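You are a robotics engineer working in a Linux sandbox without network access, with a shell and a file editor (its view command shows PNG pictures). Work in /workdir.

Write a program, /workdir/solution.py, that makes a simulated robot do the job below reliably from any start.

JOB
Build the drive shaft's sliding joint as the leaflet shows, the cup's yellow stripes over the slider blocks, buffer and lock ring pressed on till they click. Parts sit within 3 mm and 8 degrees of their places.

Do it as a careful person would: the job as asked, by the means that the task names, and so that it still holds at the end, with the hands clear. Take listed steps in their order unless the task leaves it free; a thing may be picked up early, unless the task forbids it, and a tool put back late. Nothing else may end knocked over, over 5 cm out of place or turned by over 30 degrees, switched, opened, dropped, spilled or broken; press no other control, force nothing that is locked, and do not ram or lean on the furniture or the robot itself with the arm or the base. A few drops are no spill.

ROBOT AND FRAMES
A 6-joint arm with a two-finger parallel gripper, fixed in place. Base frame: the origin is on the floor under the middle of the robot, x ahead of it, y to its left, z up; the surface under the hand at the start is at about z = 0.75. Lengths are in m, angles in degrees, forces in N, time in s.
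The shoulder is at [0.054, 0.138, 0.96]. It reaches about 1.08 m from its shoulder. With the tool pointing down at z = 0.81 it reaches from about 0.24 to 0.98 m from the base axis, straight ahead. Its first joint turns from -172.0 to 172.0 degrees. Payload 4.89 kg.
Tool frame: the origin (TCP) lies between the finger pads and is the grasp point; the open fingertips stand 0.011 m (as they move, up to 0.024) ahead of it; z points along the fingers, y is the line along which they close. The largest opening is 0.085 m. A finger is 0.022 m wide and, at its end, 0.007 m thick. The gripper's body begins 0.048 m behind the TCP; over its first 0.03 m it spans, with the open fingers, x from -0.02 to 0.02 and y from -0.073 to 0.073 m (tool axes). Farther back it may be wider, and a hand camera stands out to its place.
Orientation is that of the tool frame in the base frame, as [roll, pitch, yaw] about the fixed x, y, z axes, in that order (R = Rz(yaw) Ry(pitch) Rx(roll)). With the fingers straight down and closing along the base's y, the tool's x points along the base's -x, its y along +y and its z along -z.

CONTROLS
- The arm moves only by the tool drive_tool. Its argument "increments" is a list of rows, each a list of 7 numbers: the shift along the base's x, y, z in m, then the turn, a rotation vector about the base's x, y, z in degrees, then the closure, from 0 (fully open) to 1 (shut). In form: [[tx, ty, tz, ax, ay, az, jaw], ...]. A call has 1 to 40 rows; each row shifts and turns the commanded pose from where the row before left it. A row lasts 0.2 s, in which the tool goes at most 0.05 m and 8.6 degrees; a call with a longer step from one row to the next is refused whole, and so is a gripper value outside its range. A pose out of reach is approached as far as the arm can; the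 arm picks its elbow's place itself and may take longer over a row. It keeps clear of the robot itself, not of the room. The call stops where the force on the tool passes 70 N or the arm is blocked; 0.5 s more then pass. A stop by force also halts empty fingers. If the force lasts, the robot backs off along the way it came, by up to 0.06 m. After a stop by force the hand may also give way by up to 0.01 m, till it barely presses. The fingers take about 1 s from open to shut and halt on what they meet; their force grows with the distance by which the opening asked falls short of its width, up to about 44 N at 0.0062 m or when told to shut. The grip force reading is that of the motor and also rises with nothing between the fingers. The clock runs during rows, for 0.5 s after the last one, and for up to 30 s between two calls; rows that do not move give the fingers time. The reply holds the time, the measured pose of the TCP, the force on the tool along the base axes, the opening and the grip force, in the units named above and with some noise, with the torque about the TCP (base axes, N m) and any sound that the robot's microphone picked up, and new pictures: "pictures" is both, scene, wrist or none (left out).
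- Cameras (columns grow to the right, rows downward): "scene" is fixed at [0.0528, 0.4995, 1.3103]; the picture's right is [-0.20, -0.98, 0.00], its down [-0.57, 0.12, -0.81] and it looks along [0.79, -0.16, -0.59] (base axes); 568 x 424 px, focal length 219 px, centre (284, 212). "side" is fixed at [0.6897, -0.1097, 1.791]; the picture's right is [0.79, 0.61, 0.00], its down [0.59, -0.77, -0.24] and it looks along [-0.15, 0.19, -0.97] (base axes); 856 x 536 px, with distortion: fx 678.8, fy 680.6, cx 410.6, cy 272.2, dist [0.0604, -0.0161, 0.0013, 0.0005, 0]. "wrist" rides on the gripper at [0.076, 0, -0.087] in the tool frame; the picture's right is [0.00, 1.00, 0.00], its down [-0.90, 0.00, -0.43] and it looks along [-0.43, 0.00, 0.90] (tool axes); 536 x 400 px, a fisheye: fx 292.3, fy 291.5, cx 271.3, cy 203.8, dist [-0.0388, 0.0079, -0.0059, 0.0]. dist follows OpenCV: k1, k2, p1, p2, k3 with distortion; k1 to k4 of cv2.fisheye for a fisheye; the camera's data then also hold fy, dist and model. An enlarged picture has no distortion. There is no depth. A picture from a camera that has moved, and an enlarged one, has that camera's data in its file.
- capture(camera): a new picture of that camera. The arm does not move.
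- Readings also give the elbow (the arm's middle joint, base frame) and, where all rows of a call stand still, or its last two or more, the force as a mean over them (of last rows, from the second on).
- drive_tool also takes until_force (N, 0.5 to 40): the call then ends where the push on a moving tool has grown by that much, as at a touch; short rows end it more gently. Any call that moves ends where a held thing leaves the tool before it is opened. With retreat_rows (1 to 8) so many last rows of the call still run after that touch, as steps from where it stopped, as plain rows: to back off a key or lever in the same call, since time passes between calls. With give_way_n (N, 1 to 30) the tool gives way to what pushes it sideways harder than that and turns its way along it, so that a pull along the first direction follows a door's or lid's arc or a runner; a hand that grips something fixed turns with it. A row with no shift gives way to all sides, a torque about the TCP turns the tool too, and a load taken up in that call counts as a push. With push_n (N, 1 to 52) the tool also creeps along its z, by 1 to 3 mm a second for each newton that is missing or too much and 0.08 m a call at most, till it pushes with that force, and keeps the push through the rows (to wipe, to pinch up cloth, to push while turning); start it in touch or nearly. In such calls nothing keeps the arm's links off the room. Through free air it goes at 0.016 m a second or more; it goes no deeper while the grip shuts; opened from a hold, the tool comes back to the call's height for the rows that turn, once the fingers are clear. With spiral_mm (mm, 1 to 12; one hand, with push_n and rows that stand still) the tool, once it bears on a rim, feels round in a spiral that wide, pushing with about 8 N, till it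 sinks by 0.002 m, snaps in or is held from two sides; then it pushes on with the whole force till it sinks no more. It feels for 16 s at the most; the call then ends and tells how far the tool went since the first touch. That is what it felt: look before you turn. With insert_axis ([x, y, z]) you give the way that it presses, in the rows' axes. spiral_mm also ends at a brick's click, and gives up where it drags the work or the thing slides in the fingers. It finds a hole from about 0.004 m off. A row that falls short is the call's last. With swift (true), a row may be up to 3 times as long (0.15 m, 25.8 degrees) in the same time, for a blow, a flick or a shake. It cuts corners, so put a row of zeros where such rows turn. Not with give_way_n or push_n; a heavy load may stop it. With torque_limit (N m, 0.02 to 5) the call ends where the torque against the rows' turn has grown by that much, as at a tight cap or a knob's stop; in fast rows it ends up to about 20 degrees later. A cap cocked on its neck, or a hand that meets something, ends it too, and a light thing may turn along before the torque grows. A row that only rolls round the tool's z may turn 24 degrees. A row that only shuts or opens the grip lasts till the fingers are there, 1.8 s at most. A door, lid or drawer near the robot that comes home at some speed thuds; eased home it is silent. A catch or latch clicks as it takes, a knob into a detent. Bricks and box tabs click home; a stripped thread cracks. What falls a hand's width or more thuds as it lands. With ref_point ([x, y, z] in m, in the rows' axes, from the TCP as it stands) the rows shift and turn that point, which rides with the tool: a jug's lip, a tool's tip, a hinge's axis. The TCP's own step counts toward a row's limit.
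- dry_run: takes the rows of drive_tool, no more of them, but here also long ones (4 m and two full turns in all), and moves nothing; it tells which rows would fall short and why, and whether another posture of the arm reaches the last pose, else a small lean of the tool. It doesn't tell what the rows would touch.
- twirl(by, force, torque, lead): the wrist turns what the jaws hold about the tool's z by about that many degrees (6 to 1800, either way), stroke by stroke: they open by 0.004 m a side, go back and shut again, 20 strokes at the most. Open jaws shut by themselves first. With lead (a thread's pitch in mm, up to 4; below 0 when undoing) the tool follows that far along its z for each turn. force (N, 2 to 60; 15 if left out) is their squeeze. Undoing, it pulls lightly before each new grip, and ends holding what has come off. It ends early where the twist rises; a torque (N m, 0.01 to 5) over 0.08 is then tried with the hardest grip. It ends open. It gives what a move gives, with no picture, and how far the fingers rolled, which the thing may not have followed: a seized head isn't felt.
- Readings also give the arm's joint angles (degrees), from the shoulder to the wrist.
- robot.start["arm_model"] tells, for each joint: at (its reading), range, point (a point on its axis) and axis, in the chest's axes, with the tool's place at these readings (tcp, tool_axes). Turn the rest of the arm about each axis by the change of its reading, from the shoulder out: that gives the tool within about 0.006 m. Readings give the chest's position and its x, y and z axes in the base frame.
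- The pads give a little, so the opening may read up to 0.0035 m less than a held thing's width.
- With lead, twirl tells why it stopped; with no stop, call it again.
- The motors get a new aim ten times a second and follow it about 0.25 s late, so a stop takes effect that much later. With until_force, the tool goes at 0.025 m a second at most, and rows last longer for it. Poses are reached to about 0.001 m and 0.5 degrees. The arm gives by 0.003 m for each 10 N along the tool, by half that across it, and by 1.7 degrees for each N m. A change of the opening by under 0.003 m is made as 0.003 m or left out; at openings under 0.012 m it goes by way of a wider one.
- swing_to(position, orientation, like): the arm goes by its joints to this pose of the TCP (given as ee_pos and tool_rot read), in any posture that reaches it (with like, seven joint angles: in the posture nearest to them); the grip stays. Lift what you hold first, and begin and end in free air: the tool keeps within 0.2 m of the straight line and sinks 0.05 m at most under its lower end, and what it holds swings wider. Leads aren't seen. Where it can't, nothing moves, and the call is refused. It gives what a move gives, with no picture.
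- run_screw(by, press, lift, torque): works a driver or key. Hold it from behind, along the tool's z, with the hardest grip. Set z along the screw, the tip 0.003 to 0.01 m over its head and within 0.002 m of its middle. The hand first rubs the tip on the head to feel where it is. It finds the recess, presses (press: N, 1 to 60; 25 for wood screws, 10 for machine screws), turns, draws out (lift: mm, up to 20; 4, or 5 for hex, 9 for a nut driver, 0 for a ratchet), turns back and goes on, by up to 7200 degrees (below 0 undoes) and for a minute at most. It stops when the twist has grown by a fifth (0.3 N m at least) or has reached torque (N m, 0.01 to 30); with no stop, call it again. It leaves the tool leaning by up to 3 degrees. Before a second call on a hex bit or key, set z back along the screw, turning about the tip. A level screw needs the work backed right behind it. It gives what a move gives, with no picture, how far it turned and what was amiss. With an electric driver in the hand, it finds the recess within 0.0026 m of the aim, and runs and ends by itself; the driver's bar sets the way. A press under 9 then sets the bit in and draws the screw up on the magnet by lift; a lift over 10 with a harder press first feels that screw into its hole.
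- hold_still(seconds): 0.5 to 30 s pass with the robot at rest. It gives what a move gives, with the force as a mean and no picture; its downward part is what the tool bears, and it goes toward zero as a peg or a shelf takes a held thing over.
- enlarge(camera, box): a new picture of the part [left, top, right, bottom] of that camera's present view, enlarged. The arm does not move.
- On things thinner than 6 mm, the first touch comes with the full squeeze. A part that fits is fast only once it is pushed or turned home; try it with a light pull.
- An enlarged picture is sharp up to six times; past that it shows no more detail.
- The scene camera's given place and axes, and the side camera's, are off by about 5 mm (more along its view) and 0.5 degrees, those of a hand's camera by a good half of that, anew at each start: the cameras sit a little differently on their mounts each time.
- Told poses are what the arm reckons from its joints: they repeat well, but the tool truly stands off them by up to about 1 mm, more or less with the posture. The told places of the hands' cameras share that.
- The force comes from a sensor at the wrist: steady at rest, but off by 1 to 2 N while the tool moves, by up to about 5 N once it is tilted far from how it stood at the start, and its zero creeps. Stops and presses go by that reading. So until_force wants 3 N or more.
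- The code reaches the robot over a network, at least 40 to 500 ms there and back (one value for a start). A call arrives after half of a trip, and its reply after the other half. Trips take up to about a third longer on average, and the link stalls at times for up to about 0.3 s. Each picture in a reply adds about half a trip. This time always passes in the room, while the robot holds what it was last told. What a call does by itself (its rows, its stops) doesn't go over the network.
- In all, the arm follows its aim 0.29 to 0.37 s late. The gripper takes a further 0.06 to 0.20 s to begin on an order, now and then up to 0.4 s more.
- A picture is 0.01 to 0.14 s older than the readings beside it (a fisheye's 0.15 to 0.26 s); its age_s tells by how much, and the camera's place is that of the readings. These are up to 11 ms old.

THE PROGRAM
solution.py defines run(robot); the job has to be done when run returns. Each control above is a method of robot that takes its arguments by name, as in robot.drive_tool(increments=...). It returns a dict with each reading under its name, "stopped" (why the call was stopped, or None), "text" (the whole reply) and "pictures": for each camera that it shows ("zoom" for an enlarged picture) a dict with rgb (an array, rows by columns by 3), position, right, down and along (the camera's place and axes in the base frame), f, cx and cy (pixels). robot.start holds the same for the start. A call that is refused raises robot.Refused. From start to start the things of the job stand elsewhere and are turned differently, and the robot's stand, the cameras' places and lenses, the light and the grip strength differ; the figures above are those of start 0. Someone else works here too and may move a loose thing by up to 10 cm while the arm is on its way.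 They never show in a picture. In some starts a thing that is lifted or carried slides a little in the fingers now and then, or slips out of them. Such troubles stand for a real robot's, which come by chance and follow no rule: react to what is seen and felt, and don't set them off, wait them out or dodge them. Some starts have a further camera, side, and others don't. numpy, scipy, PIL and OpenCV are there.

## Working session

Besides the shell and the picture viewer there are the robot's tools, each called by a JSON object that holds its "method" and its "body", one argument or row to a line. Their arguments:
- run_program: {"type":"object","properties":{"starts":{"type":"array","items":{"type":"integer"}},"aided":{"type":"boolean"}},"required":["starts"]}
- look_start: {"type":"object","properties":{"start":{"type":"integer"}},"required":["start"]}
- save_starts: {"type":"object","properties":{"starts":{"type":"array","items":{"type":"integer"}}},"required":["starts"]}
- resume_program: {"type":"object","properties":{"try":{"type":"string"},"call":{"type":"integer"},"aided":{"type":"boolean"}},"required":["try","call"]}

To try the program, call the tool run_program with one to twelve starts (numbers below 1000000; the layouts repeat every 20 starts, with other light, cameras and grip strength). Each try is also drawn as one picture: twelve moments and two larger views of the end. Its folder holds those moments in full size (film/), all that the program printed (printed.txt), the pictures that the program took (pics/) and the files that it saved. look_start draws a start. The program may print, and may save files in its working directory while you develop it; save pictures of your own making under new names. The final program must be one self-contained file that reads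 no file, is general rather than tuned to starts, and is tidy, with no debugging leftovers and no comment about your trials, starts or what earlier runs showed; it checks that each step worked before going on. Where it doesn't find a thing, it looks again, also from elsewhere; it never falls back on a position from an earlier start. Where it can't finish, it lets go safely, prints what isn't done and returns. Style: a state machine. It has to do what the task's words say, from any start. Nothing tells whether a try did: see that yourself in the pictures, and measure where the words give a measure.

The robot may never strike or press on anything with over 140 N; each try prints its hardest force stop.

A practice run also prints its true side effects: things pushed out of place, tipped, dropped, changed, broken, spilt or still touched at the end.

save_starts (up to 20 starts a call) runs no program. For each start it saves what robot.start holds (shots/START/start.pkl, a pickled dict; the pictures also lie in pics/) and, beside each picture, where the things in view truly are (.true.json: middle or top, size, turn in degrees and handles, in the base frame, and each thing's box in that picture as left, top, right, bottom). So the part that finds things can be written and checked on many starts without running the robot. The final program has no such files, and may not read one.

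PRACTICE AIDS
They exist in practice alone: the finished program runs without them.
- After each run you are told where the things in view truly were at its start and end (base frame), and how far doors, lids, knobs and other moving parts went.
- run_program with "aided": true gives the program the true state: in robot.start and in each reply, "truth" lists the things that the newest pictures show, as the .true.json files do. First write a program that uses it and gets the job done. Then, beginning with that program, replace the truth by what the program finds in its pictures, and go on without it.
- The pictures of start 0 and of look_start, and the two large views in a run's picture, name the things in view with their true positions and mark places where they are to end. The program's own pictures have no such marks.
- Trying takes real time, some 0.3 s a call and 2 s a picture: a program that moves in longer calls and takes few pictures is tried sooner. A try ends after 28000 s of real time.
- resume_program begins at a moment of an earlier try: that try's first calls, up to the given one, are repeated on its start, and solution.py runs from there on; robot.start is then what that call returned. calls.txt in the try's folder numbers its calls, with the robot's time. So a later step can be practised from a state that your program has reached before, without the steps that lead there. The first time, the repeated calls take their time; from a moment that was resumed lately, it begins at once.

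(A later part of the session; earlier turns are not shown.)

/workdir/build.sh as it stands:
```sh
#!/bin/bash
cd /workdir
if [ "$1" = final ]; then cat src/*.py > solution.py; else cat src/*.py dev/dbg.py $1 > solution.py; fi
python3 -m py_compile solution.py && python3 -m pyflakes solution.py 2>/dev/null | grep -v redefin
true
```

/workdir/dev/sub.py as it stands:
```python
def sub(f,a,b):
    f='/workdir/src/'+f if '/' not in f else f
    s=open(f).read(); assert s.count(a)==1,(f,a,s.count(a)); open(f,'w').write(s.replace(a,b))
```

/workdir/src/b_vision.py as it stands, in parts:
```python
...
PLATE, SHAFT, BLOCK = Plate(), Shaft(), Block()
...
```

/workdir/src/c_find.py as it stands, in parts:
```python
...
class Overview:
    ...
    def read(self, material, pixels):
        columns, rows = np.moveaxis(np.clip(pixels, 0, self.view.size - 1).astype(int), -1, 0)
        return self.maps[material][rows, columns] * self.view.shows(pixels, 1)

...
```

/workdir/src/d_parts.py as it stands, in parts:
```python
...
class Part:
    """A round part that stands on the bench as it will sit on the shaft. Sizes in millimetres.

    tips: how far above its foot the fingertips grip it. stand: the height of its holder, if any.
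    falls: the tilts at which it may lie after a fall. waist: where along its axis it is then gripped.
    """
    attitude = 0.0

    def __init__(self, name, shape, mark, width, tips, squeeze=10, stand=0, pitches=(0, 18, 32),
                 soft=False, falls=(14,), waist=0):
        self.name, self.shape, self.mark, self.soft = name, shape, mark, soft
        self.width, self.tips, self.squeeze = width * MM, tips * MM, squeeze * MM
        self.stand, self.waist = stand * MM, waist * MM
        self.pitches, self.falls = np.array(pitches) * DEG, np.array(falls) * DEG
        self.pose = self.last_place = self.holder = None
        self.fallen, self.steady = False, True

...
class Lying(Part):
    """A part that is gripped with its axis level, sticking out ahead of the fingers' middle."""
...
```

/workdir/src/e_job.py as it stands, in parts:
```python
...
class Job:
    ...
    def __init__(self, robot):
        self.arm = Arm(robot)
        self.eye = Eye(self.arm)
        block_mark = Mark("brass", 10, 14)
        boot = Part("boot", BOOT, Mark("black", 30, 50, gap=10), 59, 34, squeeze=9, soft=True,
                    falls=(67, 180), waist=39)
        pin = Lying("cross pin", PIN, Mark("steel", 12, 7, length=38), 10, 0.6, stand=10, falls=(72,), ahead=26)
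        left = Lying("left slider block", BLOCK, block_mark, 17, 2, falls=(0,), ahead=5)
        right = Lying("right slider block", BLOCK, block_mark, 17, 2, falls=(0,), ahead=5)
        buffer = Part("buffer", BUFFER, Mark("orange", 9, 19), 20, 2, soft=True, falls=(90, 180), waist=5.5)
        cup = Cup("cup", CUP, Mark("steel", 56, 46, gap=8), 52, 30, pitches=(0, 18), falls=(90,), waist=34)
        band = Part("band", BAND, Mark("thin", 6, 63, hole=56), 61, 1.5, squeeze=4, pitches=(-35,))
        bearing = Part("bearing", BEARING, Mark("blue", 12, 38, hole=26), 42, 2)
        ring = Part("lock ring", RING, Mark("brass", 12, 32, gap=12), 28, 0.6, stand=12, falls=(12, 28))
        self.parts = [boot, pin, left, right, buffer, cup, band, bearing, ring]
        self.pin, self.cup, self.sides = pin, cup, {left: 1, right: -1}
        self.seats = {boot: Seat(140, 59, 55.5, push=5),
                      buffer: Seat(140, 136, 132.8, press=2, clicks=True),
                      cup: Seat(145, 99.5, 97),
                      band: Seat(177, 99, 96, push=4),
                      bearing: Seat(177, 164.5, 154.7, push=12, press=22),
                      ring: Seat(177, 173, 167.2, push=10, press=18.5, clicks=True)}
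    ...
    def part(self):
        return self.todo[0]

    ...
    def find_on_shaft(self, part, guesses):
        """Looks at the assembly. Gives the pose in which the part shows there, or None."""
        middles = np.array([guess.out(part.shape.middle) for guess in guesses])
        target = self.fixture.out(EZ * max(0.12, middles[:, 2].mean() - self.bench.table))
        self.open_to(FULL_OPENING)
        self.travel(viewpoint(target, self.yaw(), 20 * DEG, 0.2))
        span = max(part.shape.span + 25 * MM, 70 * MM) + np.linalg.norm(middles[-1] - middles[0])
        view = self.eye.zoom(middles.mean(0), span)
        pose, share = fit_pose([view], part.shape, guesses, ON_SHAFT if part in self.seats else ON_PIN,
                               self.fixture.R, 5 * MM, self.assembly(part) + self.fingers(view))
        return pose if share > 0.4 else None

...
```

```bash
cd /workdir && cat src/b_vision.py; cat dev/sub.py dev/lg.sh dev/res.sh dev/sum.py
```

```text
# ---------------------------------------------------------------- pictures

EDGE_WAYS, EDGE_BORDER = 12, 110


class View:
    """A picture with its camera: pinhole, or fisheye for the hand camera's whole view."""

    def __init__(self, picture, tool=None, mount=np.zeros(6)):
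        self.rgb = picture["rgb"]
        self.size = np.array(self.rgb.shape[1::-1])
        self.focal = np.array([picture["f"], picture.get("fy") or picture["f"]])
        self.centre = np.array([picture["cx"], picture["cy"]])
        self.fisheye = picture["dist"] if picture.get("model") == "fisheye" else None
        axes = np.stack([picture["right"], picture["down"], picture["along"]], 1)
        self.told = Pose(picture["position"], Rotation.from_matrix(axes).as_matrix())
        self.tool = None
        if tool is not None:
            self.tool = Pose(tool.p, self.told.R @ Rotation.from_matrix(CAMERA_AXES.T).as_matrix())
            self.told.p = self.tool.out(CAMERA_AT)
        self.remount(mount)
        self.tone = cv2.GaussianBlur(16 * np.sqrt(self.rgb.astype(np.float32) + 4), (0, 0), 0.9)

    def remount(self, mount):
        self.camera = self.told @ Pose(mount[:3], turn(mount[3:]))

    def project(self, points):
        local = self.camera.into(points)
        if self.fisheye is None:
            return self.centre + self.focal * local[..., :2] / np.maximum(local[..., 2:], 1e-3)
        radius = np.linalg.norm(local[..., :2], axis=-1, keepdims=True) + 1e-9
        angle = np.minimum(np.arctan2(radius, local[..., 2:]), 1.4)
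        bent = angle * (1 + sum(k * angle ** (2 * n + 2) for n, k in enumerate(self.fisheye)))
        return self.centre + self.focal * local[..., :2] / radius * bent

    def shows(self, pixels, margin=3):
        return np.all((pixels > margin) & (pixels < self.size - 1 - margin), axis=-1)

    def sample(self, image, pixels):
        pixels = np.asarray(pixels, np.float32) - 0.5
        return cv2.remap(image, pixels[..., 0], pixels[..., 1], cv2.INTER_LINEAR,
                         borderMode=cv2.BORDER_REPLICATE)

    def pixel_size(self, point):
        return self.camera.into(point)[2] / self.focal[0]

    def edge_maps(self):
        """For each direction, how clear an edge crosses it: at half size, with an empty border."""
        dy, dx = np.gradient(cv2.GaussianBlur(self.tone, (0, 0), 1.3), axis=(0, 1))
        total = (dx * dx + dy * dy).sum(2) + 1e-6
        maps = []
        for angle in np.arange(EDGE_WAYS) * math.pi / EDGE_WAYS:
            across = ((dx * math.cos(angle) + dy * math.sin(angle)) ** 2).sum(2)
            clear = (across / total) ** 3 * np.sqrt(across) / (np.sqrt(across) + 2.5)
            maps.append(np.pad(cv2.resize(clear, None, fx=0.5, fy=0.5, interpolation=cv2.INTER_AREA), EDGE_BORDER))
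        return maps


class Eye:
    """The hand camera, with the error of its mount once that is known."""

    def __init__(self, arm):
        self.arm = arm
        self.mount = np.zeros(6)
        self.lens = arm.robot.start["pictures"]["wrist"]

    def whole(self):
        picture = self.arm.robot.capture(camera="wrist")["pictures"]["wrist"]
        return View(picture, self.arm.pose, self.mount)

    def zoom(self, point, span):
        """An enlarged picture that covers about span around the point."""
        axes = self.arm.pose.R @ CAMERA_AXES
        lens = dict(self.lens, right=axes[:, 0], down=axes[:, 1], along=axes[:, 2])
        view = View(lens, self.arm.pose, self.mount)
        half = max(42, span / 2 / np.linalg.norm(point - view.camera.p) * view.focal[0])
        half = min(half, view.size[1] / 2 - 1)
        middle = np.clip(view.project(point), half, view.size - half)
        box = [int(k) for k in (*(middle - half), *(middle + half))]
        picture = self.arm.robot.enlarge(camera="wrist", box=box)["pictures"]["zoom"]
        return View(picture, self.arm.pose, self.mount)


def viewpoint(target, yaw, pitch, distance, above=0.0):
    """The tool pose that shows target at this distance, that angle above the picture's middle."""
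    axes = hand_axes(yaw, pitch)
    sight = axes @ CAMERA_AXES @ [0, -math.sin(above), math.cos(above)]
    return Pose(target - distance * sight - axes @ CAMERA_AT, axes)


# ---------------------------------------------------------------- shapes

def curve(function, count, first=0.0, last=2 * math.pi):
    """Points along a parametric curve, with their tangents: an array [count, 2, 3]."""
    t = first + (last - first) * (np.arange(count) + 0.5) / count
    points = function(t)
    return np.stack([points, unit(function(t + 1e-4) - points)], 1)


def circle(radius, z):
    count = int(np.clip(radius / MM * 4, 28, 64))
    return curve(lambda a: np.stack([radius * np.cos(a), radius * np.sin(a), z + 0 * a], 1), count)


def segment(a, b, count=10):
    a, b = np.array(a, float), np.array(b, float)
    return curve(lambda t: a + t[:, None] * (b - a), count, 0.06, 0.94)


class Round:
    """A turned part, z along its axis. Outlines and rims are (radius, z) in millimetres.

    flanks: the stretches of its outside, by number, whose silhouettes make good edges.
    """
    sides = np.arange(0, 360, 15) * DEG

    def __init__(self, outside, bore, rims, flanks=()):
        self.outside = np.array(outside, float) * MM
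        self.bore = np.array(bore or [(-1, 0)], float) * MM
        self.rims = np.concatenate([circle(r * MM, z * MM) for r, z in rims])
        self.flanks = [self.outside[k:k + 2] for k in flanks]
        self.corners = np.concatenate([circle(r, z)[::2, 0] for r, z in self.outside])
        self.radius = self.outside[:, 0].max()
        self.bottom, self.top = self.outside[0, 1], self.outside[-1, 1]
        self.middle = EZ * (self.bottom + self.top) / 2
        self.span = math.hypot(2 * self.radius, self.top - self.bottom)

    def contains(self, points):
        r, z = np.hypot(points[..., 0], points[..., 1]), points[..., 2]
        skin = 0.05 * MM
        return ((z > self.bottom + skin) & (z < self.top - skin)
                & (r < np.interp(z, self.outside[:, 1], self.outside[:, 0]) - skin)
                & (r > np.interp(z, self.bore[:, 1], self.bore[:, 0]) + skin))

    def edges(self, eye):
        found = [self.rims]
        for (r0, z0), (r1, z1) in self.flanks:
            cosine = (r0 + (r1 - r0) * (eye[2] - z0) / (z1 - z0)) / (math.hypot(eye[0], eye[1]) + 1e-9)
            for sign in (-1, 1) if abs(cosine) < 0.95 else ():
                side = level(heading(eye) + sign * math.acos(cosine))
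                count = int(np.clip((z1 - z0) / MM / 1.5, 4, 20))
                found.append(segment(r0 * side + EZ * z0, r1 * side + EZ * z1, count))
        return np.concatenate(found)


class Oval:
    """A soft round part as fingers that close along its y narrow it."""

    def __init__(self, shape, narrowing):
        self.shape, self.middle, self.span = shape, shape.middle, shape.span
        self.scale = np.array([1.0, narrowing, 1.0])

    def contains(self, points):
        return self.shape.contains(points / self.scale)

    def edges(self, eye):
        return self.shape.edges(eye / self.scale) * self.scale


class Block:
    """A slider block about its middle, z along its bore."""
    half, depth, bevel, bore = 8.35 * MM, 3.9 * MM, 1.4 * MM, 5.25 * MM
    middle, span, bottom, top = np.zeros(3), 26 * MM, -depth, depth
    sides = np.arange(0, 360, 90) * DEG

    def __init__(self):
        found = [circle(self.bore, z) for z in (-self.depth, self.depth)]
        flat = self.half - self.bevel
        for angle in self.sides:
            side = Pose(R=turn(EZ * angle))
            for sign in (-1, 1):
                found.append(segment(*side.out([[self.half, -flat, sign * self.depth],
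                                                [self.half, flat, sign * self.depth]]), 12))
                found.append(segment(*side.out([[self.half, sign * flat, -self.depth],
                                                [self.half, sign * flat, self.depth]]), 5))
        self.lines = np.concatenate(found)
        self.corners = self.lines[:, 0]

    def contains(self, points):
        x, y, z = np.abs(np.moveaxis(points, -1, 0)) + 0.05 * MM
        return ((np.maximum(x, y) < self.half) & (x + y < 2 * self.half - self.bevel)
                & (z < self.depth) & (np.hypot(x, y) > self.bore + 0.15 * MM))

    def edges(self, eye):
        return self.lines


class Plate:
    """The fixture's red plate, by the edges that stand out against the bench."""
    half = np.array([45.0, 62.0]) * MM
    height = 7 * MM
    middle, span = np.zeros(3), 155 * MM

    def contains(self, points):
        x, y, z = np.abs(points[..., 0]), np.abs(points[..., 1]), points[..., 2]
        return (x < 26 * MM) & (y < 32 * MM) & (z < 38 * MM)

    def edges(self, eye):
        found = []
        for across, along in ((0, 1), (1, 0)):
            for sign in (-1, 1):
                ends = np.zeros((2, 3))
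                ends[:, across] = sign * (self.half[across] - 0.1 * MM)
                ends[:, along] = -self.half[along], self.half[along]
                ends[:, 2] = 1.0 * MM if sign * eye[across] > self.half[across] else self.height - 0.2 * MM
                found.append(segment(*ends, 18))
        return np.concatenate(found)


class Fingers:
    """The two fingers in the tool frame, as far as they hide things."""

    def __init__(self, opening):
        self.opening = opening

    def contains(self, points):
        x, y, z = np.abs(points[..., 0]), np.abs(points[..., 1]), points[..., 2]
        return ((x < PAD_HALF_WIDTH + 0.7 * MM) & (y > self.opening / 2 - 0.3 * MM)
                & (y < self.opening / 2 + 16 * MM) & (z < tip_reach(self.opening) + 0.7 * MM))


HOLE_HEIGHT, HOLE_RADIUS, SHAFT_RADIUS, SPIGOT_TOP = 121 * MM, 5.2 * MM, 12 * MM, 140 * MM


class Shaft(Round):
    """The shaft in the fixture's frame, with the mouths of its cross hole."""

    def __init__(self):
        super().__init__([(18, 51), (18, 55), (12, 55.1), (12, 131), (10, 133), (5, 133.01),
                          (5, 139), (4, 140)], None, [(4, 140), (5, 139), (10, 133), (12, 131)])
        self.middle, self.span = EZ * 130 * MM, 36 * MM
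        for sign in (-1, 1):
            def mouth(a):
                x = HOLE_RADIUS * np.cos(a)
                return np.stack([x, sign * np.sqrt(SHAFT_RADIUS ** 2 - x ** 2),
                                 HOLE_HEIGHT + HOLE_RADIUS * np.sin(a)], 1)
            self.rims = np.concatenate([self.rims, curve(mouth, 24)])


PLATE, SHAFT, BLOCK = Plate(), Shaft(), Block()
BOOT = Round([(16.3, 0), (16.3, 8.9), (20.4, 11.9), (18.5, 16.2), (25.3, 20.6), (21.9, 26), (29.3, 30.6),
              (26.5, 35.3), (29.7, 37.6), (29.7, 40.4), (27.9, 40.5), (27.6, 49.4)],
             [(12.7, 0), (12.7, 8), (23.2, 40.5), (26.5, 40.6), (26.7, 49.4)],
             [(27.8, 49.4), (29.7, 40.4), (23.2, 40.5), (12.7, 0), (16.3, 0)], [0, 1, 2, 3, 4, 5, 6, 10])
PIN = Round([(4, -20), (5, -19), (5, 19), (4, 20)], None, [(4, -20), (5, -19), (5, 19), (4, 20)], [1])
BUFFER = Round([(9.9, 0), (9.9, 10.3), (8.4, 11.8)], [(5, 0), (5, 7), (-1, 7.01)],
               [(5, 0), (9.9, 0), (9.9, 10.3), (8.4, 11.8)], [0])
CUP = Round([(26, 0), (26, 51), (23, 54), (13, 54.01), (13, 57), (10, 57.01), (10, 69), (8, 69.5),
             (8, 78.8), (6.8, 80)], None,
            [(26, 0), (26, 51), (23, 54), (13, 57), (10, 69), (8, 78.8), (6.8, 80)], [0, 5])
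BAND = Round([(30.5, 0), (30.5, 8.7)], [(29.3, 0), (29.3, 8.7)], [(30.5, 8.7), (29.3, 8.7)])
BEARING = Round([(21, 0), (21, 12)], [(10.2, 0), (10.2, 11.4), (10.8, 12)],
                [(21, 11.7), (18.85, 12), (13.1, 12), (10.8, 12)])
RING = Round([(14, 0), (14, 4)], [(8.2, 0), (8.2, 3.4), (8.8, 4)], [(13.85, 4), (8.8, 4), (14, 0)])


# ---------------------------------------------------------------- edge fitting

def visible_edges(view, shape, pose, screens=()):
    """The shape's edge samples that neither it nor the screens, (shape, pose) pairs, hide."""
    edges = shape.edges(pose.into(view.camera.p))
    points = pose.out(edges[:, 0])
    steps = np.concatenate([np.arange(0.3, 12, 0.4), np.arange(12, 110, 1.2)]) * MM
    rays = points[:, None] + unit(view.camera.p - points)[:, None] * steps[:, None]
    shown = view.shows(view.project(points))
    for screen, where in [(shape, pose), *screens]:
        shown &= ~screen.contains(where.into(rays)).any(1)
    return edges[shown]


def outline(view, edges, pose):
    """Where the edge samples lie in the picture, and their normals there."""
    pixels = view.project(pose.out(edges[:, 0]))
    along = unit(view.project(pose.out(edges[:, 0] + 1e-4 * edges[:, 1])) - pixels)
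    return pixels, along[:, ::-1] * [-1, 1]


def find_edges(view, pixels, normals, reach):
    """The picture's edge next to each sample, within reach pixels, and how clear it is (0 to 1)."""
    offsets = np.arange(-reach - 1, reach + 1.01, 0.5)
    across = pixels[:, None] + normals[:, None] * offsets[:, None]
    along = normals[:, None, ::-1] * [-1, 1]
    profile = sum(view.sample(view.tone, across + k * along) for k in (-3, -1, 1, 3)) / 4
    slope, offsets = np.linalg.norm(profile[:, 2:] - profile[:, :-2], axis=2), offsets[2:-2]
    before, here, after = slope[:, :-2], slope[:, 1:-1], slope[:, 2:]
    merit = np.sqrt(here) * (here >= before) * (here > after) * np.exp(-(offsets / reach) ** 2)
    pick = np.arange(len(pixels)), merit.argmax(1)
    a, b, c = before[pick], here[pick], after[pick]
    clarity = np.clip((b - 2.5) / 5, 0, 1) * (merit[pick] > 0)
    offset = offsets[pick[1]] + 0.25 * (a - c) / np.minimum(a - 2 * b + c, -1e-6)
    return pixels + normals * np.where(clarity > 0, offset, 0)[:, None], clarity


def adjust(scene, count, reaches):
    """Fits count unknowns, each a priori 0 +- 1, to the edges in pictures.

    scene(x) lists (view, shape, pose, screens). Gives x and, for each entry, the share of its
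    edge samples that lie on an edge of the picture.
    """
    x = np.zeros(count)
    for reach in reaches:
        targets = []
        for view, shape, pose, screens in scene(x):
            edges = visible_edges(view, shape, pose, screens)
            if len(edges) < 8:
                targets.append(None)
                continue
            pixels, normals = outline(view, edges, pose)
            targets.append((edges[:, 0], normals, *find_edges(view, pixels, normals, reach)))
        if not any(targets):
            return x, [0.0] * len(targets)

        def misses(values):
            return [((view.project(pose.out(target[0])) - target[2]) * target[1]).sum(1)
                    for (view, _, pose, _), target in zip(scene(values), targets) if target]

        trust = np.concatenate([t[3] * min(1.0, 40 / len(t[3])) for t in targets if t])
        miss = np.concatenate(misses(x))
        slopes = np.stack([np.concatenate(misses(x + 1e-3 * e)) - miss for e in np.eye(count)], 1) / 1e-3
        change = np.zeros(count)
        for _ in range(6):
            weight = trust / (1 + ((miss + slopes @ change) / max(0.7, reach / 4)) ** 2)
            change = -np.linalg.solve(slopes.T @ (slopes * weight[:, None]) + np.eye(count),
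                                      slopes.T @ (weight * miss) + x)
        x = x + change
    left = iter(misses(x))
    return x, [float(np.mean((np.abs(next(left)) < 1.5) & (t[3] > 0.2))) if t else 0.0 for t in targets]


def best_shift(view, shape, pose, screens, reach):
    """Slides the outline over the picture. Gives the best overlap and its shift in pixels."""
    edges = visible_edges(view, shape, pose, screens)
    if len(edges) < 8:
        return 0.0, np.zeros(2)
    pixels, normals = outline(view, edges[::1 + len(edges) // 130], pose)
    reach = int(min(reach / 2, EDGE_BORDER))
    ways = np.round(np.arctan2(normals[:, 1], normals[:, 0]) / math.pi * EDGE_WAYS).astype(int) % EDGE_WAYS
    corners = (pixels / 2).astype(int) + EDGE_BORDER - reach
    size = 2 * reach + 1
    score = sum(view.edge_maps[way][row:row + size, column:column + size]
                for way, (column, row) in zip(ways, corners)) / len(ways)
    return float(score.max()), 2.0 * (np.array(np.unravel_index(score.argmax(), score.shape))[::-1] - reach)


def fit_pose(views, shape, guesses, spread, axes=np.eye(3), search=0.0, screens=()):
    """The pose that best explains the views, and the share of edges that it explains.

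    spread says how far the guesses may be off: three shifts along the axes, three turns about
    them. With search, the outline is first slid that far over the first view.
    """
    spread = np.asarray(spread, float)
    view, ranked = views[0], []
    for guess in guesses:
        score = 0.0
        if search:
            middle = guess.out(shape.middle)
            score, shift = best_shift(view, shape, guess, screens, search / view.pixel_size(middle))
            ways = axes * spread[:3]
            effect = (view.project(middle + 1e-3 * ways.T) - view.project(middle)).T / 1e-3
            guess = guess.shifted(ways @ np.linalg.pinv(effect) @ shift)
        ranked.append((score, guess))
    results = []
    for _, guess in sorted(ranked, key=lambda pair: -pair[0])[:3]:
        def moved(x):
            change = x * spread
            return guess.turned(axes @ change[3:], guess.out(shape.middle)).shifted(axes @ change[:3])
        x, shares = adjust(lambda x: [(v, shape, moved(x), screens) for v in views], 6, (7, 5, 3, 2, 2))
        results.append((moved(x), float(np.mean(shares))))
    return max(results, key=lambda result: result[1])

def sub(f,a,b):
    f='/workdir/src/'+f if '/' not in f else f
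    s=open(f).read(); assert s.count(a)==1,(f,a,s.count(a)); open(f,'w').write(s.replace(a,b))
#!/bin/bash
# lg.sh run_start [from] [to] : short log; with from/to also the drive calls. run_start like 23_4
d=/workdir/runs/$(printf %03d ${1%_*})_start${1#*_}
if [ -n "$2" ]; then awk -F'[][]' -v a=$2 -v b=${3:-9999} '$2>=a && $2<=b' $d/log.txt | sed 's/the force on the tool changed by as much.*/FORCE/; s/  */ /g' | cut -c1-${W:-175}
else grep -v '  \. ' $d/log.txt | grep -v 'STATE locate' | sed 's/  */ /g' | cut -c1-${W:-175}; fi
#!/bin/bash
# res.sh 25_10 CALL [extra.py] : dev build that resumes the saved job state of that call
cd /workdir
d=runs/$(printf %03d ${1%_*})_start${1#*_}
f=$(ls -tr $d/s$(printf %03d $2)_*.st | ${PICK:-tail -1})
(echo; echo "CALL0=$2"; echo "SAVED='$(base64 -w0 $f)'"; [ -n "$3" ] && cat $3) > /tmp/res_extra.py
./build.sh /tmp/res_extra.py; echo resume $d call $2 $f
# sum.py first [last] : one summary per run
import sys,glob,re
a=int(sys.argv[1]); b=int(sys.argv[2]) if len(sys.argv)>2 else 9999
for d in sorted(glob.glob('/workdir/runs/*/')):
    n=int(d.split('/')[-2].split('_')[0])
    if not a<=n<=b: continue
    try: L=open(d+'log.txt').read().split('\n')
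    except OSError: print(d,'no log'); continue
    print('==',d.split('/')[-2],[l for l in L if 'STATE' in l][-1])
    for l in L:
        l=re.sub(' +',' ',l); m=re.search(r' q ([\d.]+)',l)
        if 'TROUBLE' in l or 'NOTE' in l or 'Error' in l: print('  ',l[:150])
        elif m and '-v' in sys.argv and float(m[1])<0.6: print('  ',l[:150])
        elif '!!' in l and re.search('thud|heard|blocked|short|70|left the tool',l.split('!!')[1]) and 'snap' not in l and 'grip<pick' not in l and 'shift<press_home' not in l: print('  ',l.split('F [')[0][:60],l.split('!!')[1][:80])
```

```bash
cd /workdir && cat > /tmp/e.py <<'EOF'
exec(open('dev/sub.py').read())
sub('d_parts.py','''    falls: the tilts at which it may lie after a fall. waist: where along its axis it is then gripped.
''','''    falls: the tilts at which it may lie after a fall. waist: where along its axis it is then gripped.
    proof: the share of its edges that have to show on the shaft, whose own edges look much alike.
''')
sub('d_parts.py','''                 soft=False, falls=(14,), waist=0):
        self.name, self.shape, self.mark, self.soft = name, shape, mark, soft
''','''                 soft=False, falls=(14,), waist=0, proof=0.45):
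        self.name, self.shape, self.mark, self.soft, self.proof = name, shape, mark, soft, proof
''')
sub('e_job.py','''falls=(67, 180), waist=39)''','''falls=(67, 180), waist=39, proof=0.4)''')
sub('e_job.py','''left = Lying("left slider block", BLOCK, block_mark, 17, 2, falls=(0,), ahead=5)''','''left = Lying("left slider block", BLOCK, block_mark, 17, 2, falls=(0,), ahead=5, proof=0.65)''')
sub('e_job.py','''right = Lying("right slider block", BLOCK, block_mark, 17, 2, falls=(0,), ahead=5)''','''right = Lying("right slider block", BLOCK, block_mark, 17, 2, falls=(0,), ahead=5, proof=0.65)''')
sub('e_job.py','''squeeze=4, pitches=(-35,))''','''squeeze=4, pitches=(-35,), proof=0.75)''')
sub('e_job.py','''stand=12, falls=(12, 28))''','''stand=12, falls=(12, 28), proof=0.55)''')
sub('e_job.py','''        return pose if share > 0.4 else None''','''        return pose if share > part.proof else None''')
EOF
python3 /tmp/e.py && ./build.sh && echo ok
```

```text
ok
```

{"method": "run_program", "body": {
  "starts": [7,9,6,22,28,33],
  "aided": true
}}

```text
start 7: the program ran to its end; ended at 846 s after 408 calls; force stops 0; side effects: none; picture: runs/035_start7/film.png
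truly, at the start (base frame, m): rubber boot middle [0.572, 0.189, 0.775], turned 92.0 degrees; cross pin middle [0.531, 0.305, 0.765], turned -90.0 degrees; slider block middle [0.668, 0.048, 0.758], turned -25.0 degrees; slider block middle [0.619, 0.264, 0.758], turned -176.0 degrees; striped drive cup middle [0.312, -0.1, 0.79], turned 60.0 degrees; boot band middle [0.415, 0.037, 0.754], turned 67.0 degrees; stub bearing middle [0.633, -0.158, 0.756], turned -95.0 degrees; end buffer middle [0.626, -0.078, 0.756], turned -31.0 degrees; lock ring middle [0.635, -0.25, 0.764], turned -90.0 degrees; drive shaft leaflet middle [0.866, -0.08, 0.883], turned -90.0 degrees
truly, at the end (base frame, m): rubber boot middle [0.58, 0.031, 0.83], turned 71.0 degrees; cross pin middle [0.58, 0.03, 0.871], turned 92.0 degrees; slider block middle [0.579, 0.046, 0.87], turned -90.0 degrees; slider block middle [0.581, 0.014, 0.87], turned -89.0 degrees; striped drive cup middle [0.58, 0.031, 0.887], turned 93.0 degrees; boot band middle [0.58, 0.031, 0.851], turned 37.0 degrees; stub bearing middle [0.58, 0.031, 0.911], turned -76.0 degrees; end buffer middle [0.58, 0.03, 0.889], turned -20.0 degrees; lock ring middle [0.58, 0.031, 0.919], turned -70.0 degrees; drive shaft leaflet middle [0.866, -0.08, 0.883], turned -90.0 degrees
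The sliding joint is assembled.

start 9: the program ran to its end; ended at 1127 s after 542 calls; force stops 0; side effects: none; picture: runs/035_start9/film.png
truly, at the start (base frame, m): rubber boot middle [0.451, 0.065, 0.775], turned 178.0 degrees; cross pin middle [0.531, 0.305, 0.765], turned -90.0 degrees; slider block middle [0.609, 0.119, 0.758], turned -39.0 degrees; slider block middle [0.661, 0.341, 0.758], turned -148.0 degrees; striped drive cup middle [0.7, 0.048, 0.79], turned 52.0 degrees; boot band middle [0.715, 0.204, 0.754], turned -170.0 degrees; stub bearing middle [0.511, -0.111, 0.756], turned 173.0 degrees; end buffer middle [0.663, -0.127, 0.756], turned 38.0 degrees; lock ring middle [0.635, -0.25, 0.764], turned -90.0 degrees; drive shaft leaflet middle [0.869, 0.03, 0.883], turned -90.0 degrees
truly, at the end (base frame, m): rubber boot middle [0.58, 0.03, 0.83], turned 168.0 degrees; cross pin middle [0.58, 0.03, 0.871], turned 92.0 degrees; slider block middle [0.581, 0.014, 0.87], turned 90.0 degrees; slider block middle [0.579, 0.046, 0.87], turned 90.0 degrees; striped drive cup middle [0.58, 0.029, 0.887], turned 92.0 degrees; boot band middle [0.58, 0.03, 0.851], turned 60.0 degrees; stub bearing middle [0.58, 0.029, 0.911], turned -164.0 degrees; end buffer middle [0.58, 0.03, 0.889], turned 48.0 degrees; lock ring middle [0.58, 0.029, 0.919], turned -70.0 degrees; drive shaft leaflet middle [0.869, 0.03, 0.883], turned -90.0 degrees
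The sliding joint is assembled.

start 6: the program ran to its end; ended at 766 s after 409 calls; force stops 0; side effects: none; picture: runs/035_start6/film.png
truly, at the start (base frame, m): rubber boot middle [0.591, 0.279, 0.775], turned -124.0 degrees; cross pin middle [0.531, 0.405, 0.765], turned -90.0 degrees; slider block middle [0.657, 0.443, 0.758], turned -148.0 degrees; slider block middle [0.703, 0.533, 0.758], turned -73.0 degrees; striped drive cup middle [0.39, -0.207, 0.79], turned -167.0 degrees; boot band middle [0.626, -0.031, 0.754], turned -41.0 degrees; stub bearing middle [0.418, 0.006, 0.756], turned 51.0 degrees; end buffer middle [0.479, -0.086, 0.756], turned 13.0 degrees; lock ring middle [0.635, -0.15, 0.764], turned -90.0 degrees
truly, at the end (base frame, m): rubber boot middle [0.58, 0.13, 0.83], turned -125.0 degrees; cross pin middle [0.58, 0.13, 0.871], turned 91.0 degrees; slider block middle [0.58, 0.146, 0.87], turned 89.0 degrees; slider block middle [0.58, 0.114, 0.87], turned -91.0 degrees; striped drive cup middle [0.58, 0.13, 0.887], turned -90.0 degrees; boot band middle [0.58, 0.13, 0.851], turned -41.0 degrees; stub bearing middle [0.58, 0.13, 0.911], turned 51.0 degrees; end buffer middle [0.58, 0.13, 0.889], turned 22.0 degrees; lock ring middle [0.58, 0.13, 0.919], turned -80.0 degrees; drive shaft leaflet middle [0.861, 0.203, 0.883], turned -90.0 degrees
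The sliding joint is assembled.

start 22: the program ran to its end; ended at 1100 s after 535 calls; force stops 0; side effects: none; picture: runs/035_start22/film.png
truly, at the start (base frame, m): rubber boot middle [0.775, -0.15, 0.775], turned 131.0 degrees; cross pin middle [0.662, -0.231, 0.765], turned -135.0 degrees; slider block middle [0.555, -0.393, 0.758], turned -109.0 degrees; slider block middle [0.533, -0.362, 0.758], turned -170.0 degrees; striped drive cup middle [0.684, -0.407, 0.79], turned -89.0 degrees; boot band middle [0.792, -0.274, 0.754], turned 172.0 degrees; stub bearing middle [0.566, -0.526, 0.756], turned 145.0 degrees; end buffer middle [0.452, -0.556, 0.756], turned 22.0 degrees; lock ring middle [0.343, -0.697, 0.764], turned -135.0 degrees
truly, at the end (base frame, m): rubber boot middle [0.502, -0.459, 0.83], turned 56.0 degrees; cross pin middle [0.502, -0.46, 0.871], turned 46.0 degrees; slider block middle [0.491, -0.471, 0.87], turned 46.0 degrees; slider block middle [0.513, -0.448, 0.87], turned -134.0 degrees; striped drive cup middle [0.501, -0.459, 0.887], turned -133.0 degrees; boot band middle [0.502, -0.459, 0.851], turned -150.0 degrees; stub bearing middle [0.501, -0.46, 0.911], turned 100.0 degrees; end buffer middle [0.502, -0.46, 0.889], turned -12.0 degrees; lock ring middle [0.501, -0.459, 0.919], turned -110.0 degrees; drive shaft leaflet middle [0.622, -0.705, 0.883], turned -135.0 degrees
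The sliding joint is assembled.

start 28: the program ran to its end; ended at 576 s after 280 calls; force stops 5, the hardest at 183 N; side effects: none; picture: runs/035_start28/film.png
truly, at the start (base frame, m): rubber boot middle [0.51, 0.236, 0.775], turned 167.0 degrees; cross pin middle [0.631, 0.405, 0.765], turned -90.0 degrees; slider block middle [0.559, 0.122, 0.758], turned -160.0 degrees; slider block middle [0.713, 0.34, 0.758], turned -177.0 degrees; striped drive cup middle [0.762, 0.026, 0.79], turned 117.0 degrees; boot band middle [0.769, 0.233, 0.754], turned 124.0 degrees; stub bearing middle [0.58, 0.019, 0.756], turned -100.0 degrees; end buffer middle [0.67, 0.226, 0.756], turned 3.0 degrees; lock ring middle [0.735, -0.15, 0.764], turned -90.0 degrees
truly, at the end (base frame, m): rubber boot middle [0.68, 0.132, 0.832], turned 150.0 degrees; cross pin middle [0.68, 0.117, 0.87], turned 89.0 degrees; slider block middle [0.681, 0.146, 0.84], turned 90.0 degrees; slider block middle [0.713, 0.34, 0.758], turned -177.0 degrees; striped drive cup middle [0.762, 0.026, 0.79], turned 117.0 degrees; boot band middle [0.769, 0.233, 0.754], turned 124.0 degrees; stub bearing middle [0.58, 0.019, 0.756], turned -100.0 degrees; end buffer middle [0.67, 0.226, 0.756], turned 3.0 degrees; lock ring middle [0.735, -0.15, 0.764], turned -90.0 degrees; drive shaft leaflet middle [0.951, 0.17, 0.883], turned -86.0 degrees
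Stopped: the arm was stopped: stopped in row 11: the force on the tool passed its limit at 74 N (the readings are from after the stop); the commanded pose is now the measured one. Not fitted: left slider block, right slider block, buffer, cup, band, bearing, lock ring.

start 33: the program ran to its end; ended at 732 s after 371 calls; force stops 0; side effects: none; picture: runs/035_start33/film.png
truly, at the start (base frame, m): rubber boot middle [0.603, -0.055, 0.775], turned -48.0 degrees; cross pin middle [0.631, 0.305, 0.765], turned -90.0 degrees; slider block middle [0.643, 0.152, 0.758], turned -7.0 degrees; slider block middle [0.681, 0.196, 0.758], turned -104.0 degrees; striped drive cup middle [0.616, -0.174, 0.79], turned -32.0 degrees; boot band middle [0.692, -0.092, 0.754], turned -91.0 degrees; stub bearing middle [0.788, -0.182, 0.756], turned 68.0 degrees; end buffer middle [0.778, -0.072, 0.756], turned -160.0 degrees; lock ring middle [0.735, -0.25, 0.764], turned -90.0 degrees
truly, at the end (base frame, m): rubber boot middle [0.68, 0.03, 0.83], turned -38.0 degrees; cross pin middle [0.68, 0.03, 0.871], turned 92.0 degrees; slider block middle [0.681, 0.014, 0.87], turned 90.0 degrees; slider block middle [0.679, 0.046, 0.87], turned 90.0 degrees; striped drive cup middle [0.68, 0.031, 0.887], turned -88.0 degrees; boot band middle [0.68, 0.031, 0.851], turned -62.0 degrees; stub bearing middle [0.68, 0.031, 0.911], turned 79.0 degrees; end buffer middle [0.68, 0.03, 0.889], turned -152.0 degrees; lock ring middle [0.68, 0.031, 0.919], turned -70.0 degrees; drive shaft leaflet middle [0.962, 0.017, 0.883], turned -89.0 degrees
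The sliding joint is assembled.
```

```bash
cd /workdir && python3 dev/sum.py 35; dev/lg.sh 35_28 | sed -n '/hang_block/,$p' | head -80
```

```text
== 035_start22 [534] STATE finish  t1096 cpu40
   [207] . follow<travel<seat_part [ 15.5 -48.9 181.9] [180.0,   heard: thud | stopped in row 14: the held thing left the tool; the commanded po
   [207] TROUBLE Setback the arm was stopped: stopped in row 14: the held thing left the tool; the commanded pose is now the measured one
   [282] TROUBLE Setback the buffer does not sit well in the fingers
   [339] NOTE blocks [ -0.6 16.3 120.3] [ 0.4 -16.4 120.6] rolls 0.2 -1.9 line 91.9
   [388] TROUBLE Setback the band does not sit well in the fingers
   [391] . follow<travel<set_down [ -3.4 41.9 215.1] [179.6, -3  heard: thud | stopped in row 8: the held thing left the tool; the commanded pos
   [391] TROUBLE Setback the arm was stopped: stopped in row 8: the held thing left the tool; the commanded pose is now the measured one
   [412] . follow<travel<seat_part [-14.1 169.2 44.2] [179.8, -  stopped in row 5: the held thing left the tool; the commanded pose is now the m
   [412] TROUBLE Setback the arm was stopped: stopped in row 5: the held thing left the tool; the commanded pose is now the measured one
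== 035_start28 [279] STATE give_up left slider block t573 cpu40
   [101] . follow<travel<insert_pin [-10.3 133.5 52.5] [179.8,   stopped in row 21: the held thing left the tool; the commanded pose is now the 
   [101] TROUBLE Setback the arm was stopped: stopped in row 21: the held thing left the tool; the commanded pose is now the measured one
   [118] . follow<travel<insert_pin [ 0.3 106. 112.9] [180.0, 0  stopped in row 17: the held thing left the tool; the commanded pose is now the 
   [118] TROUBLE Setback the arm was stopped: stopped in row 17: the held thing left the tool; the commanded pose is now the measured one
   [132] . follow<travel<set_down [-34.1 143.7 42. ] [179.9, 0.  stopped in row 19: the held thing left the tool; the commanded pose is now the 
   [132] TROUBLE Setback the arm was stopped: stopped in row 19: the held thing left the tool; the commanded pose is now the measured one
   [205] TROUBLE Setback the left slider block is not in its place
   [225] TROUBLE Setback the left slider block is not where it was
   [238] TROUBLE Setback the left slider block is not where it was
   [248] TROUBLE Setback the arm was stopped: stopped in row 19: the force on the tool passed its limit at 84 N (the readings are from after the stop); t
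   [254] TROUBLE Setback the arm was stopped: stopped in row 20: the force on the tool passed its limit at 183 N (the readings are from after the stop); 
   [259] TROUBLE Setback the left slider block is not where it was
   [269] TROUBLE Setback the arm was stopped: stopped in row 20: the force on the tool passed its limit at 72 N (the readings are from after the stop); t
   [275] TROUBLE Setback the arm was stopped: stopped in row 20: the force on the tool passed its limit at 104 N (the readings are from after the stop); 
   [279] TROUBLE Setback the arm was stopped: stopped in row 11: the force on the tool passed its limit at 74 N (the readings are from after the stop); t
== 035_start33 [370] STATE finish  t729 cpu27
   [227] NOTE blocks [ -0.4 16.2 120.6] [ 0.5 -16.4 120.4] rolls 1.2 -1.7 line 91.6
   [263] TROUBLE Setback the band has moved
== 035_start6 [408] STATE finish  t763 cpu28
   [80] TROUBLE Setback the fingers missed the boot
   [271] NOTE blocks [ -0.6 16.2 120.3] [ -0.1 -16.5 120.5] rolls -0.6 0.2 line 90.9
== 035_start7 [407] STATE finish  t842 cpu28
   [269] NOTE blocks [ -0.7 16. 120.3] [ 0.9 -15.9 120.8] rolls -0.4 -2.2 line 93.0
   [271] TROUBLE Setback the cup is not where it was
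== 035_start9 [541] STATE finish  t1123 cpu39
   [137] . follow<travel<hang_block [ 29.6 115.3 66.7] [179.9,   stopped in row 19: the held thing left the tool; the commanded pose is now the 
   [137] TROUBLE Setback the arm was stopped: stopped in row 19: the held thing left the tool; the commanded pose is now the measured one
   [200] . follow<travel<set_down [ 37.2 132.4 40.8] [180.0, 0.  stopped in row 26: the held thing left the tool; the commanded pose is now the 
   [200] TROUBLE Setback the arm was stopped: stopped in row 26: the held thing left the tool; the commanded pose is now the measured one
   [238] . follow<travel<hang_block [ 20.9 70.5 137. ] [179.8,   heard: thud | stopped in row 19: the held thing left the tool; the commanded po
   [238] TROUBLE Setback the arm was stopped: stopped in row 19: the held thing left the tool; the commanded pose is now the measured one
   [279] TROUBLE Setback the right slider block does not sit well in the fingers
   [376] NOTE blocks [ -0.7 16.7 120.7] [ 1. -16.2 120.4] rolls 0.8 -1.0 line 93.0
   [448] TROUBLE Setback the bearing does not sit well in the fingers
[174] STATE hang_block left slider block t345 cpu25
[176] fit o064_block_meas q 0.86 p [679.3 131.1 905.7] moved [-0. 0.1 0. ] rot [ 0. 0. -0.] err [0.3, 0.1, -0.3] yaw 90 tilt 0
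[180] fit o065_block_meas q 0.82 p [679. 131.4 904.6] moved [0.2 0.1 0. ] rot [ 0. -0. -0.] err [-0.0, 0.4, -0.4] yaw 90 tilt 0
[198] TRUTH [('boot', [0, 1, 81], 141.0, 2), ('pin', [0, -6, 121], 88.0, 79), ('block', [-5, 16, 95], 104.0, 56)]
[198] STATE close_up left slider block t392 cpu25
[203] STATE check left slider block t405 cpu25
[205] fit o066_block_find q 0.57 p [676. 146.2 869.1] moved [-3.9 -0.5 -1.4] rot [0.2 1.4 5.1] err [1.0, 0.2, 24.1] yaw 104 tilt 56
[205] TROUBLE Setback the left slider block is not in its place
[205] TRUTH [('boot', [0, 1, 81], 141.0, 2), ('pin', [0, -2, 121], 89.0, 79), ('block', [-5, 16, 95], 104.0, 56)]
[205] STATE recover left slider block t408 cpu26
[208] STATE look_at_shaft left slider block t413 cpu26
[210] fit o067_block_find q 0.48 p [676.8 145.7 869.4] moved [-3.1 -1. -1.1] rot [0.2 2.6 1.4] err [1.8, -0.3, 24.4] yaw 104 tilt 56
[214] fit o068_block_exam q 0.52 p [698.5 154.2 758.1] moved [-19.7 -30. -0.2] rot [ -0. 0. 117.2] err [23.5, 8.2, -86.9] yaw 104 tilt 56
[214] fit o069_block_exam q 0.36 p [716.2 184. 753.6] moved [-2. -0.2 -0.2] rot [ 0.8 -0.9 -0. ] err [41.2, 38.0, -91.4] yaw 104 tilt 56
[214] fit o070_block_exam q 0.49 p [697.6 154.2 762.1] moved [-20.6 -30. -0.2] rot [ -0. 0. 116.7] err [22.6, 8.2, -82.9] yaw 104 tilt 56
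[214] fit o071_block_exam q 0.39 p [714.7 183.5 757.5] moved [-3.5 -0.7 -0.3] rot [ 1.8 -0.6 90.2] err [39.7, 37.5, -87.5] yaw 104 tilt 56
[214] fit o072_block_exam q 0.48 p [697.2 154.5 766. ] moved [-21. -29.7 -0.2] rot [ -0. 0. 114.8] err [22.2, 8.5, -79.0] yaw 104 tilt 56
[214] fit o073_block_exam q 0.39 p [713.3 183.1 761.1] moved [-4.9 -1.1 -0.7] rot [ 3.6 0.1 90.4] err [38.3, 37.1, -83.9] yaw 104 tilt 56
[214] fit o074_block_exam q 0.49 p [696.6 154.6 770. ] moved [-21.6 -29.6 -0.2] rot [ 0. -0. 114.2] err [21.6, 8.6, -75.0] yaw 104 tilt 56
[214] fit o075_block_exam q 0.39 p [711.8 182.4 764.9] moved [-6.4 -1.8 -0.9] rot [ 2.5 3.4 89.9] err [36.8, 36.4, -80.1] yaw 104 tilt 56
[214] STATE ready_pin left slider block t423 cpu27
[216] fit o076_pin_find q 0.71 p [679.4 128. 870.7] moved [-0.5 3.6 0.2] rot [ 0.1 -0.1 -0.9] err [-0.6, 0.0, -0.3] yaw 89 tilt 79
[223] fit o077_pin_find q 0.74 p [679.4 132.5 870.6] moved [-0.5 8.1 0.2] rot [0.1 0. 0.1] err [-0.6, 0.5, -0.4] yaw 90 tilt 79
[223] STATE approach left slider block t441 cpu28
[225] fit o078_block_exam q 0.19 p [689.1 151.9 758.2] moved [-9.5 -2.3 -0.1] rot [ 0. -0. 144.3] err [11.1, 5.9, -83.8] yaw 101 tilt 47
[225] fit o079_block_exam q 0.18 p [691.8 147.5 752.3] moved [-6.7 -6.7 -1.5] rot [-4.6 -2.4 65.5] err [13.8, 1.5, -89.7] yaw 101 tilt 47
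[225] fit o080_block_exam q 0.18 p [688.3 152. 762.1] moved [-10.2 -2.2 -0.1] rot [ 0. -0. 144.5] err [10.3, 6.0, -79.9] yaw 101 tilt 47
[225] fit o081_block_exam q 0.16 p [693. 148. 756.5] moved [-5.6 -6.2 -1.3] rot [-1.2 -0.9 82.1] err [15.0, 2.0, -85.5] yaw 101 tilt 47
[225] fit o082_block_exam q 0.28 p [704.9 163.4 766.4] moved [6.4 9.2 0.1] rot [ 0. -0. 120.3] err [26.9, 17.4, -75.6] yaw 101 tilt 47
[225] fit o083_block_exam q 0.16 p [690.2 149.1 760.4] moved [-8.3 -5.1 -1.4] rot [-4. -4.6 67.2] err [12.2, 3.1, -81.6] yaw 101 tilt 47
[225] fit o084_block_exam q 0.30 p [703.4 162.5 770.3] moved [4.9 8.3 0.1] rot [ 0. -0. 120.2] err [25.4, 16.5, -71.7] yaw 101 tilt 47
[225] fit o085_block_exam q 0.16 p [700. 159.6 766.3] moved [1.5 5.3 0.5] rot [-0.8 0.3 7.1] err [22.0, 13.6, -75.7] yaw 101 tilt 47
[225] TROUBLE Setback the left slider block is not where it was
[225] STATE recover left slider block t445 cpu29
[228] STATE look_at_shaft left slider block t453 cpu29
[230] fit o086_block_find q 0.52 p [674.7 145.2 868. ] moved [-5.1 -1.5 -2.5] rot [0.3 3.1 0.3] err [-1.3, -0.8, 26.0] yaw 103 tilt 47
[234] fit o087_block_exam q 0.50 p [713.6 170.7 758.2] moved [ -4. -14.1 -0.1] rot [ 0. -0. 96.6] err [37.6, 24.7, -83.8] yaw 103 tilt 47
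[234] fit o088_block_exam q 0.34 p [716.3 175.5 753.4] moved [-1.2 -9.3 -0.4] rot [0.8 0.9 4.7] err [40.3, 29.5, -88.6] yaw 103 tilt 47
[234] fit o089_block_exam q 0.52 p [712. 170.5 762.2] moved [ -5.6 -14.3 -0.1] rot [ 0. -0. 96.] err [36.0, 24.5, -79.8] yaw 103 tilt 47
[234] fit o090_block_exam q 0.39 p [704.8 158.3 755.9] moved [-12.8 -26.5 -1.9] rot [-1.3 0.3 15.3] err [28.8, 12.3, -86.1] yaw 103 tilt 47
[234] fit o091_block_exam q 0.49 p [702.2 153.5 766. ] moved [-15.4 -31.2 -0.2] rot [ -0. 0. 104.2] err [26.2, 7.5, -76.0] yaw 103 tilt 47
[234] fit o092_block_exam q 0.39 p [705. 158.5 760.2] moved [-12.5 -26.3 -1.6] rot [-1.4 -0.2 17.1] err [29.0, 12.5, -81.8] yaw 103 tilt 47
[234] fit o093_block_exam q 0.42 p [702.2 154.2 770.1] moved [-15.3 -30.6 -0.2] rot [ 0. -0. 104.6] err [26.2, 8.2, -71.9] yaw 103 tilt 47
[234] fit o094_block_exam q 0.35 p [712.2 174.9 764.7] moved [-5.4 -9.9 -1. ] rot [0.3 3.3 4.9] err [36.2, 28.9, -77.3] yaw 103 tilt 47
[234] STATE approach left slider block t463 cpu30
[236] fit o095_block_exam q 0.27 p [715.6 182.9 757.9] moved [ 2.1 12.2 -0.3] rot [-0. -0. 92.1] err [37.6, 36.9, -83.1] yaw 101 tilt 52
[236] fit o096_block_exam q 0.43 p [716.3 178.3 753.3] moved [ 2.7 7.6 -0.5] rot [ 2.7 -1.1 0.7] err [38.3, 32.3, -87.7] yaw 101 tilt 52
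[236] fit o097_block_exam q 0.42 p [708. 156.4 762.5] moved [ -5.6 -14.3 0.2] rot [-0. 0. 2.5] err [30.0, 10.4, -78.5] yaw 101 tilt 52
[236] fit o098_block_exam q 0.41 p [716. 179.4 754.7] moved [ 2.5 8.7 -3.1] rot [ 2.9 -2. 1.9] err [38.0, 33.4, -86.3] yaw 101 tilt 52
[236] fit o099_block_exam q 0.54 p [708. 156.3 766.5] moved [ -5.5 -14.4 0.3] rot [-0. 0. 2.5] err [30.0, 10.3, -74.5] yaw 101 tilt 52
[236] fit o100_block_exam q 0.30 p [715.8 182.3 759.5] moved [ 2.3 11.6 -2.3] rot [-2.6 -1.2 0.6] err [37.8, 36.3, -81.5] yaw 101 tilt 52
[236] fit o101_block_exam q 0.61 p [708. 156.4 770.5] moved [ -5.5 -14.3 0.3] rot [-0. 0. 2.5] err [30.0, 10.4, -70.5] yaw 101 tilt 52
[236] fit o102_block_exam q 0.29 p [712.3 159.9 770.2] moved [ -1.2 -10.8 4.5] rot [0.2 0.3 2.5] err [34.3, 13.9, -70.8] yaw 101 tilt 52
[238] fit o103_block_exam q 0.21 p [717.3 167.8 758.3] moved [ 9.3 11.5 0.1] rot [ 0. -0. 130.4] err [36.3, 19.8, -81.7] yaw 93 tilt 49
[238] fit o104_block_exam q 0.31 p [703.7 155.9 753.1] moved [-4.3 -0.5 -0.7] rot [ 0.1 -2.2 0.3] err [22.7, 7.9, -86.9] yaw 93 tilt 49
[238] fit o105_block_exam q 0.28 p [717.8 168.7 762.4] moved [ 9.8 12.3 0.1] rot [ -0. 0. 137.4] err [36.8, 20.7, -77.6] yaw 93 tilt 49
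[238] fit o106_block_exam q 0.23 p [700.4 155.4 756.9] moved [-7.6 -1. -0.8] rot [1.8 0.2 0.4] err [19.4, 7.4, -83.1] yaw 93 tilt 49
[238] fit o107_block_exam q 0.31 p [719.5 151.5 766.3] moved [11.5 -4.9 0.1] rot [ 0. -0. 5.] err [38.5, 3.5, -73.7] yaw 93 tilt 49
[238] fit o108_block_exam q 0.23 p [699.9 155.4 760.3] moved [-8.1 -1. -1.5] rot [ 1.1 -4.7 5.3] err [18.9, 7.4, -79.7] yaw 93 tilt 49
[238] fit o109_block_exam q 0.37 p [719.6 151.6 770.3] moved [11.6 -4.8 0.1] rot [ 0. -0. 6.7] err [38.6, 3.6, -69.7] yaw 93 tilt 49
[238] fit o110_block_exam q 0.21 p [710. 160.8 766.7] moved [2. 4.4 0.9] rot [ 0.1 0.7 41.5] err [29.0, 12.8, -73.3] yaw 93 tilt 49
[238] TROUBLE Setback the left slider block is not where it was
[238] STATE recover left slider block t477 cpu33
[241] STATE look_at_shaft left slider block t485 cpu33
[243] fit o111_block_find q 0.61 p [679.5 146.3 870.3] moved [-0.4 -0.4 -0.2] rot [ 0.3 -0.7 1.3] err [-2.5, -1.7, 30.3] yaw 89 tilt 47
[247] fit o112_block_exam q 0.52 p [707.3 161. 758.1] moved [-10.4 -23.4 -0.1] rot [ -0. 0. 107.1] err [25.3, 13.0, -81.9] yaw 89 tilt 47
[247] fit o113_block_exam q 0.38 p [716.2 176.9 753.7] moved [-1.5 -7.5 -0.1] rot [ 3.9 -1.9 -2.5] err [34.2, 28.9, -86.3] yaw 89 tilt 47
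[247] fit o114_block_exam q 0.53 p [705.9 160.8 762.1] moved [-11.8 -23.6 -0.1] rot [ -0. 0. 106.9] err [23.9, 12.8, -77.9] yaw 89 tilt 47
[247] fit o115_block_exam q 0.42 p [714.9 183.5 757.4] moved [-2.8 -0.9 -0.4] rot [ 1.6 -0.9 90.1] err [32.9, 35.5, -82.6] yaw 89 tilt 47
[247] fit o116_block_exam q 0.54 p [705. 160.7 766.1] moved [-12.7 -23.7 -0.1] rot [ -0. 0. 106.9] err [23.0, 12.7, -73.9] yaw 89 tilt 47
[247] fit o117_block_exam q 0.39 p [713.4 183.1 761.2] moved [-4.3 -1.3 -0.6] rot [ 3.3 -0.1 90.3] err [31.4, 35.1, -78.8] yaw 89 tilt 47
[247] fit o118_block_exam q 0.54 p [703.7 160.5 770.1] moved [-14. -23.9 -0.1] rot [ -0. 0. 106.9] err [21.7, 12.5, -69.9] yaw 89 tilt 47
[247] fit o119_block_exam q 0.38 p [711.9 176.2 764.9] moved [-5.8 -8.2 -0.8] rot [ 2.7 2.5 -0.3] err [29.9, 28.2, -75.1] yaw 89 tilt 47
[247] STATE approach left slider block t495 cpu35
[248] TROUBLE Setback the arm was stopped: stopped in row 19: the force on the tool passed its limit at 84 N (the readings are from after the stop); the commanded pose is now 
[248] STATE recover left slider block t502 cpu35
[251] STATE approach left slider block t507 cpu35
[253] fit o120_block_exam q 0.54 p [710.5 150.4 758.4] moved [ 3.2 -10.7 0.2] rot [-0. 0. 16.1] err [28.5, 2.4, -81.6] yaw 90 tilt 46
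[253] fit o121_block_exam q 0.20 p [714.3 152.9 755.7] moved [ 7.1 -8.1 1.9] rot [-0.1 0.1 16.1] err [32.3, 4.9, -84.3] yaw 90 tilt 46
[253] fit o122_block_exam q 0.58 p [702.6 149.6 762.4] moved [ -4.7 -11.4 0.1] rot [-0. 0. 16.2] err [20.6, 1.6, -77.6] yaw 90 tilt 46
```

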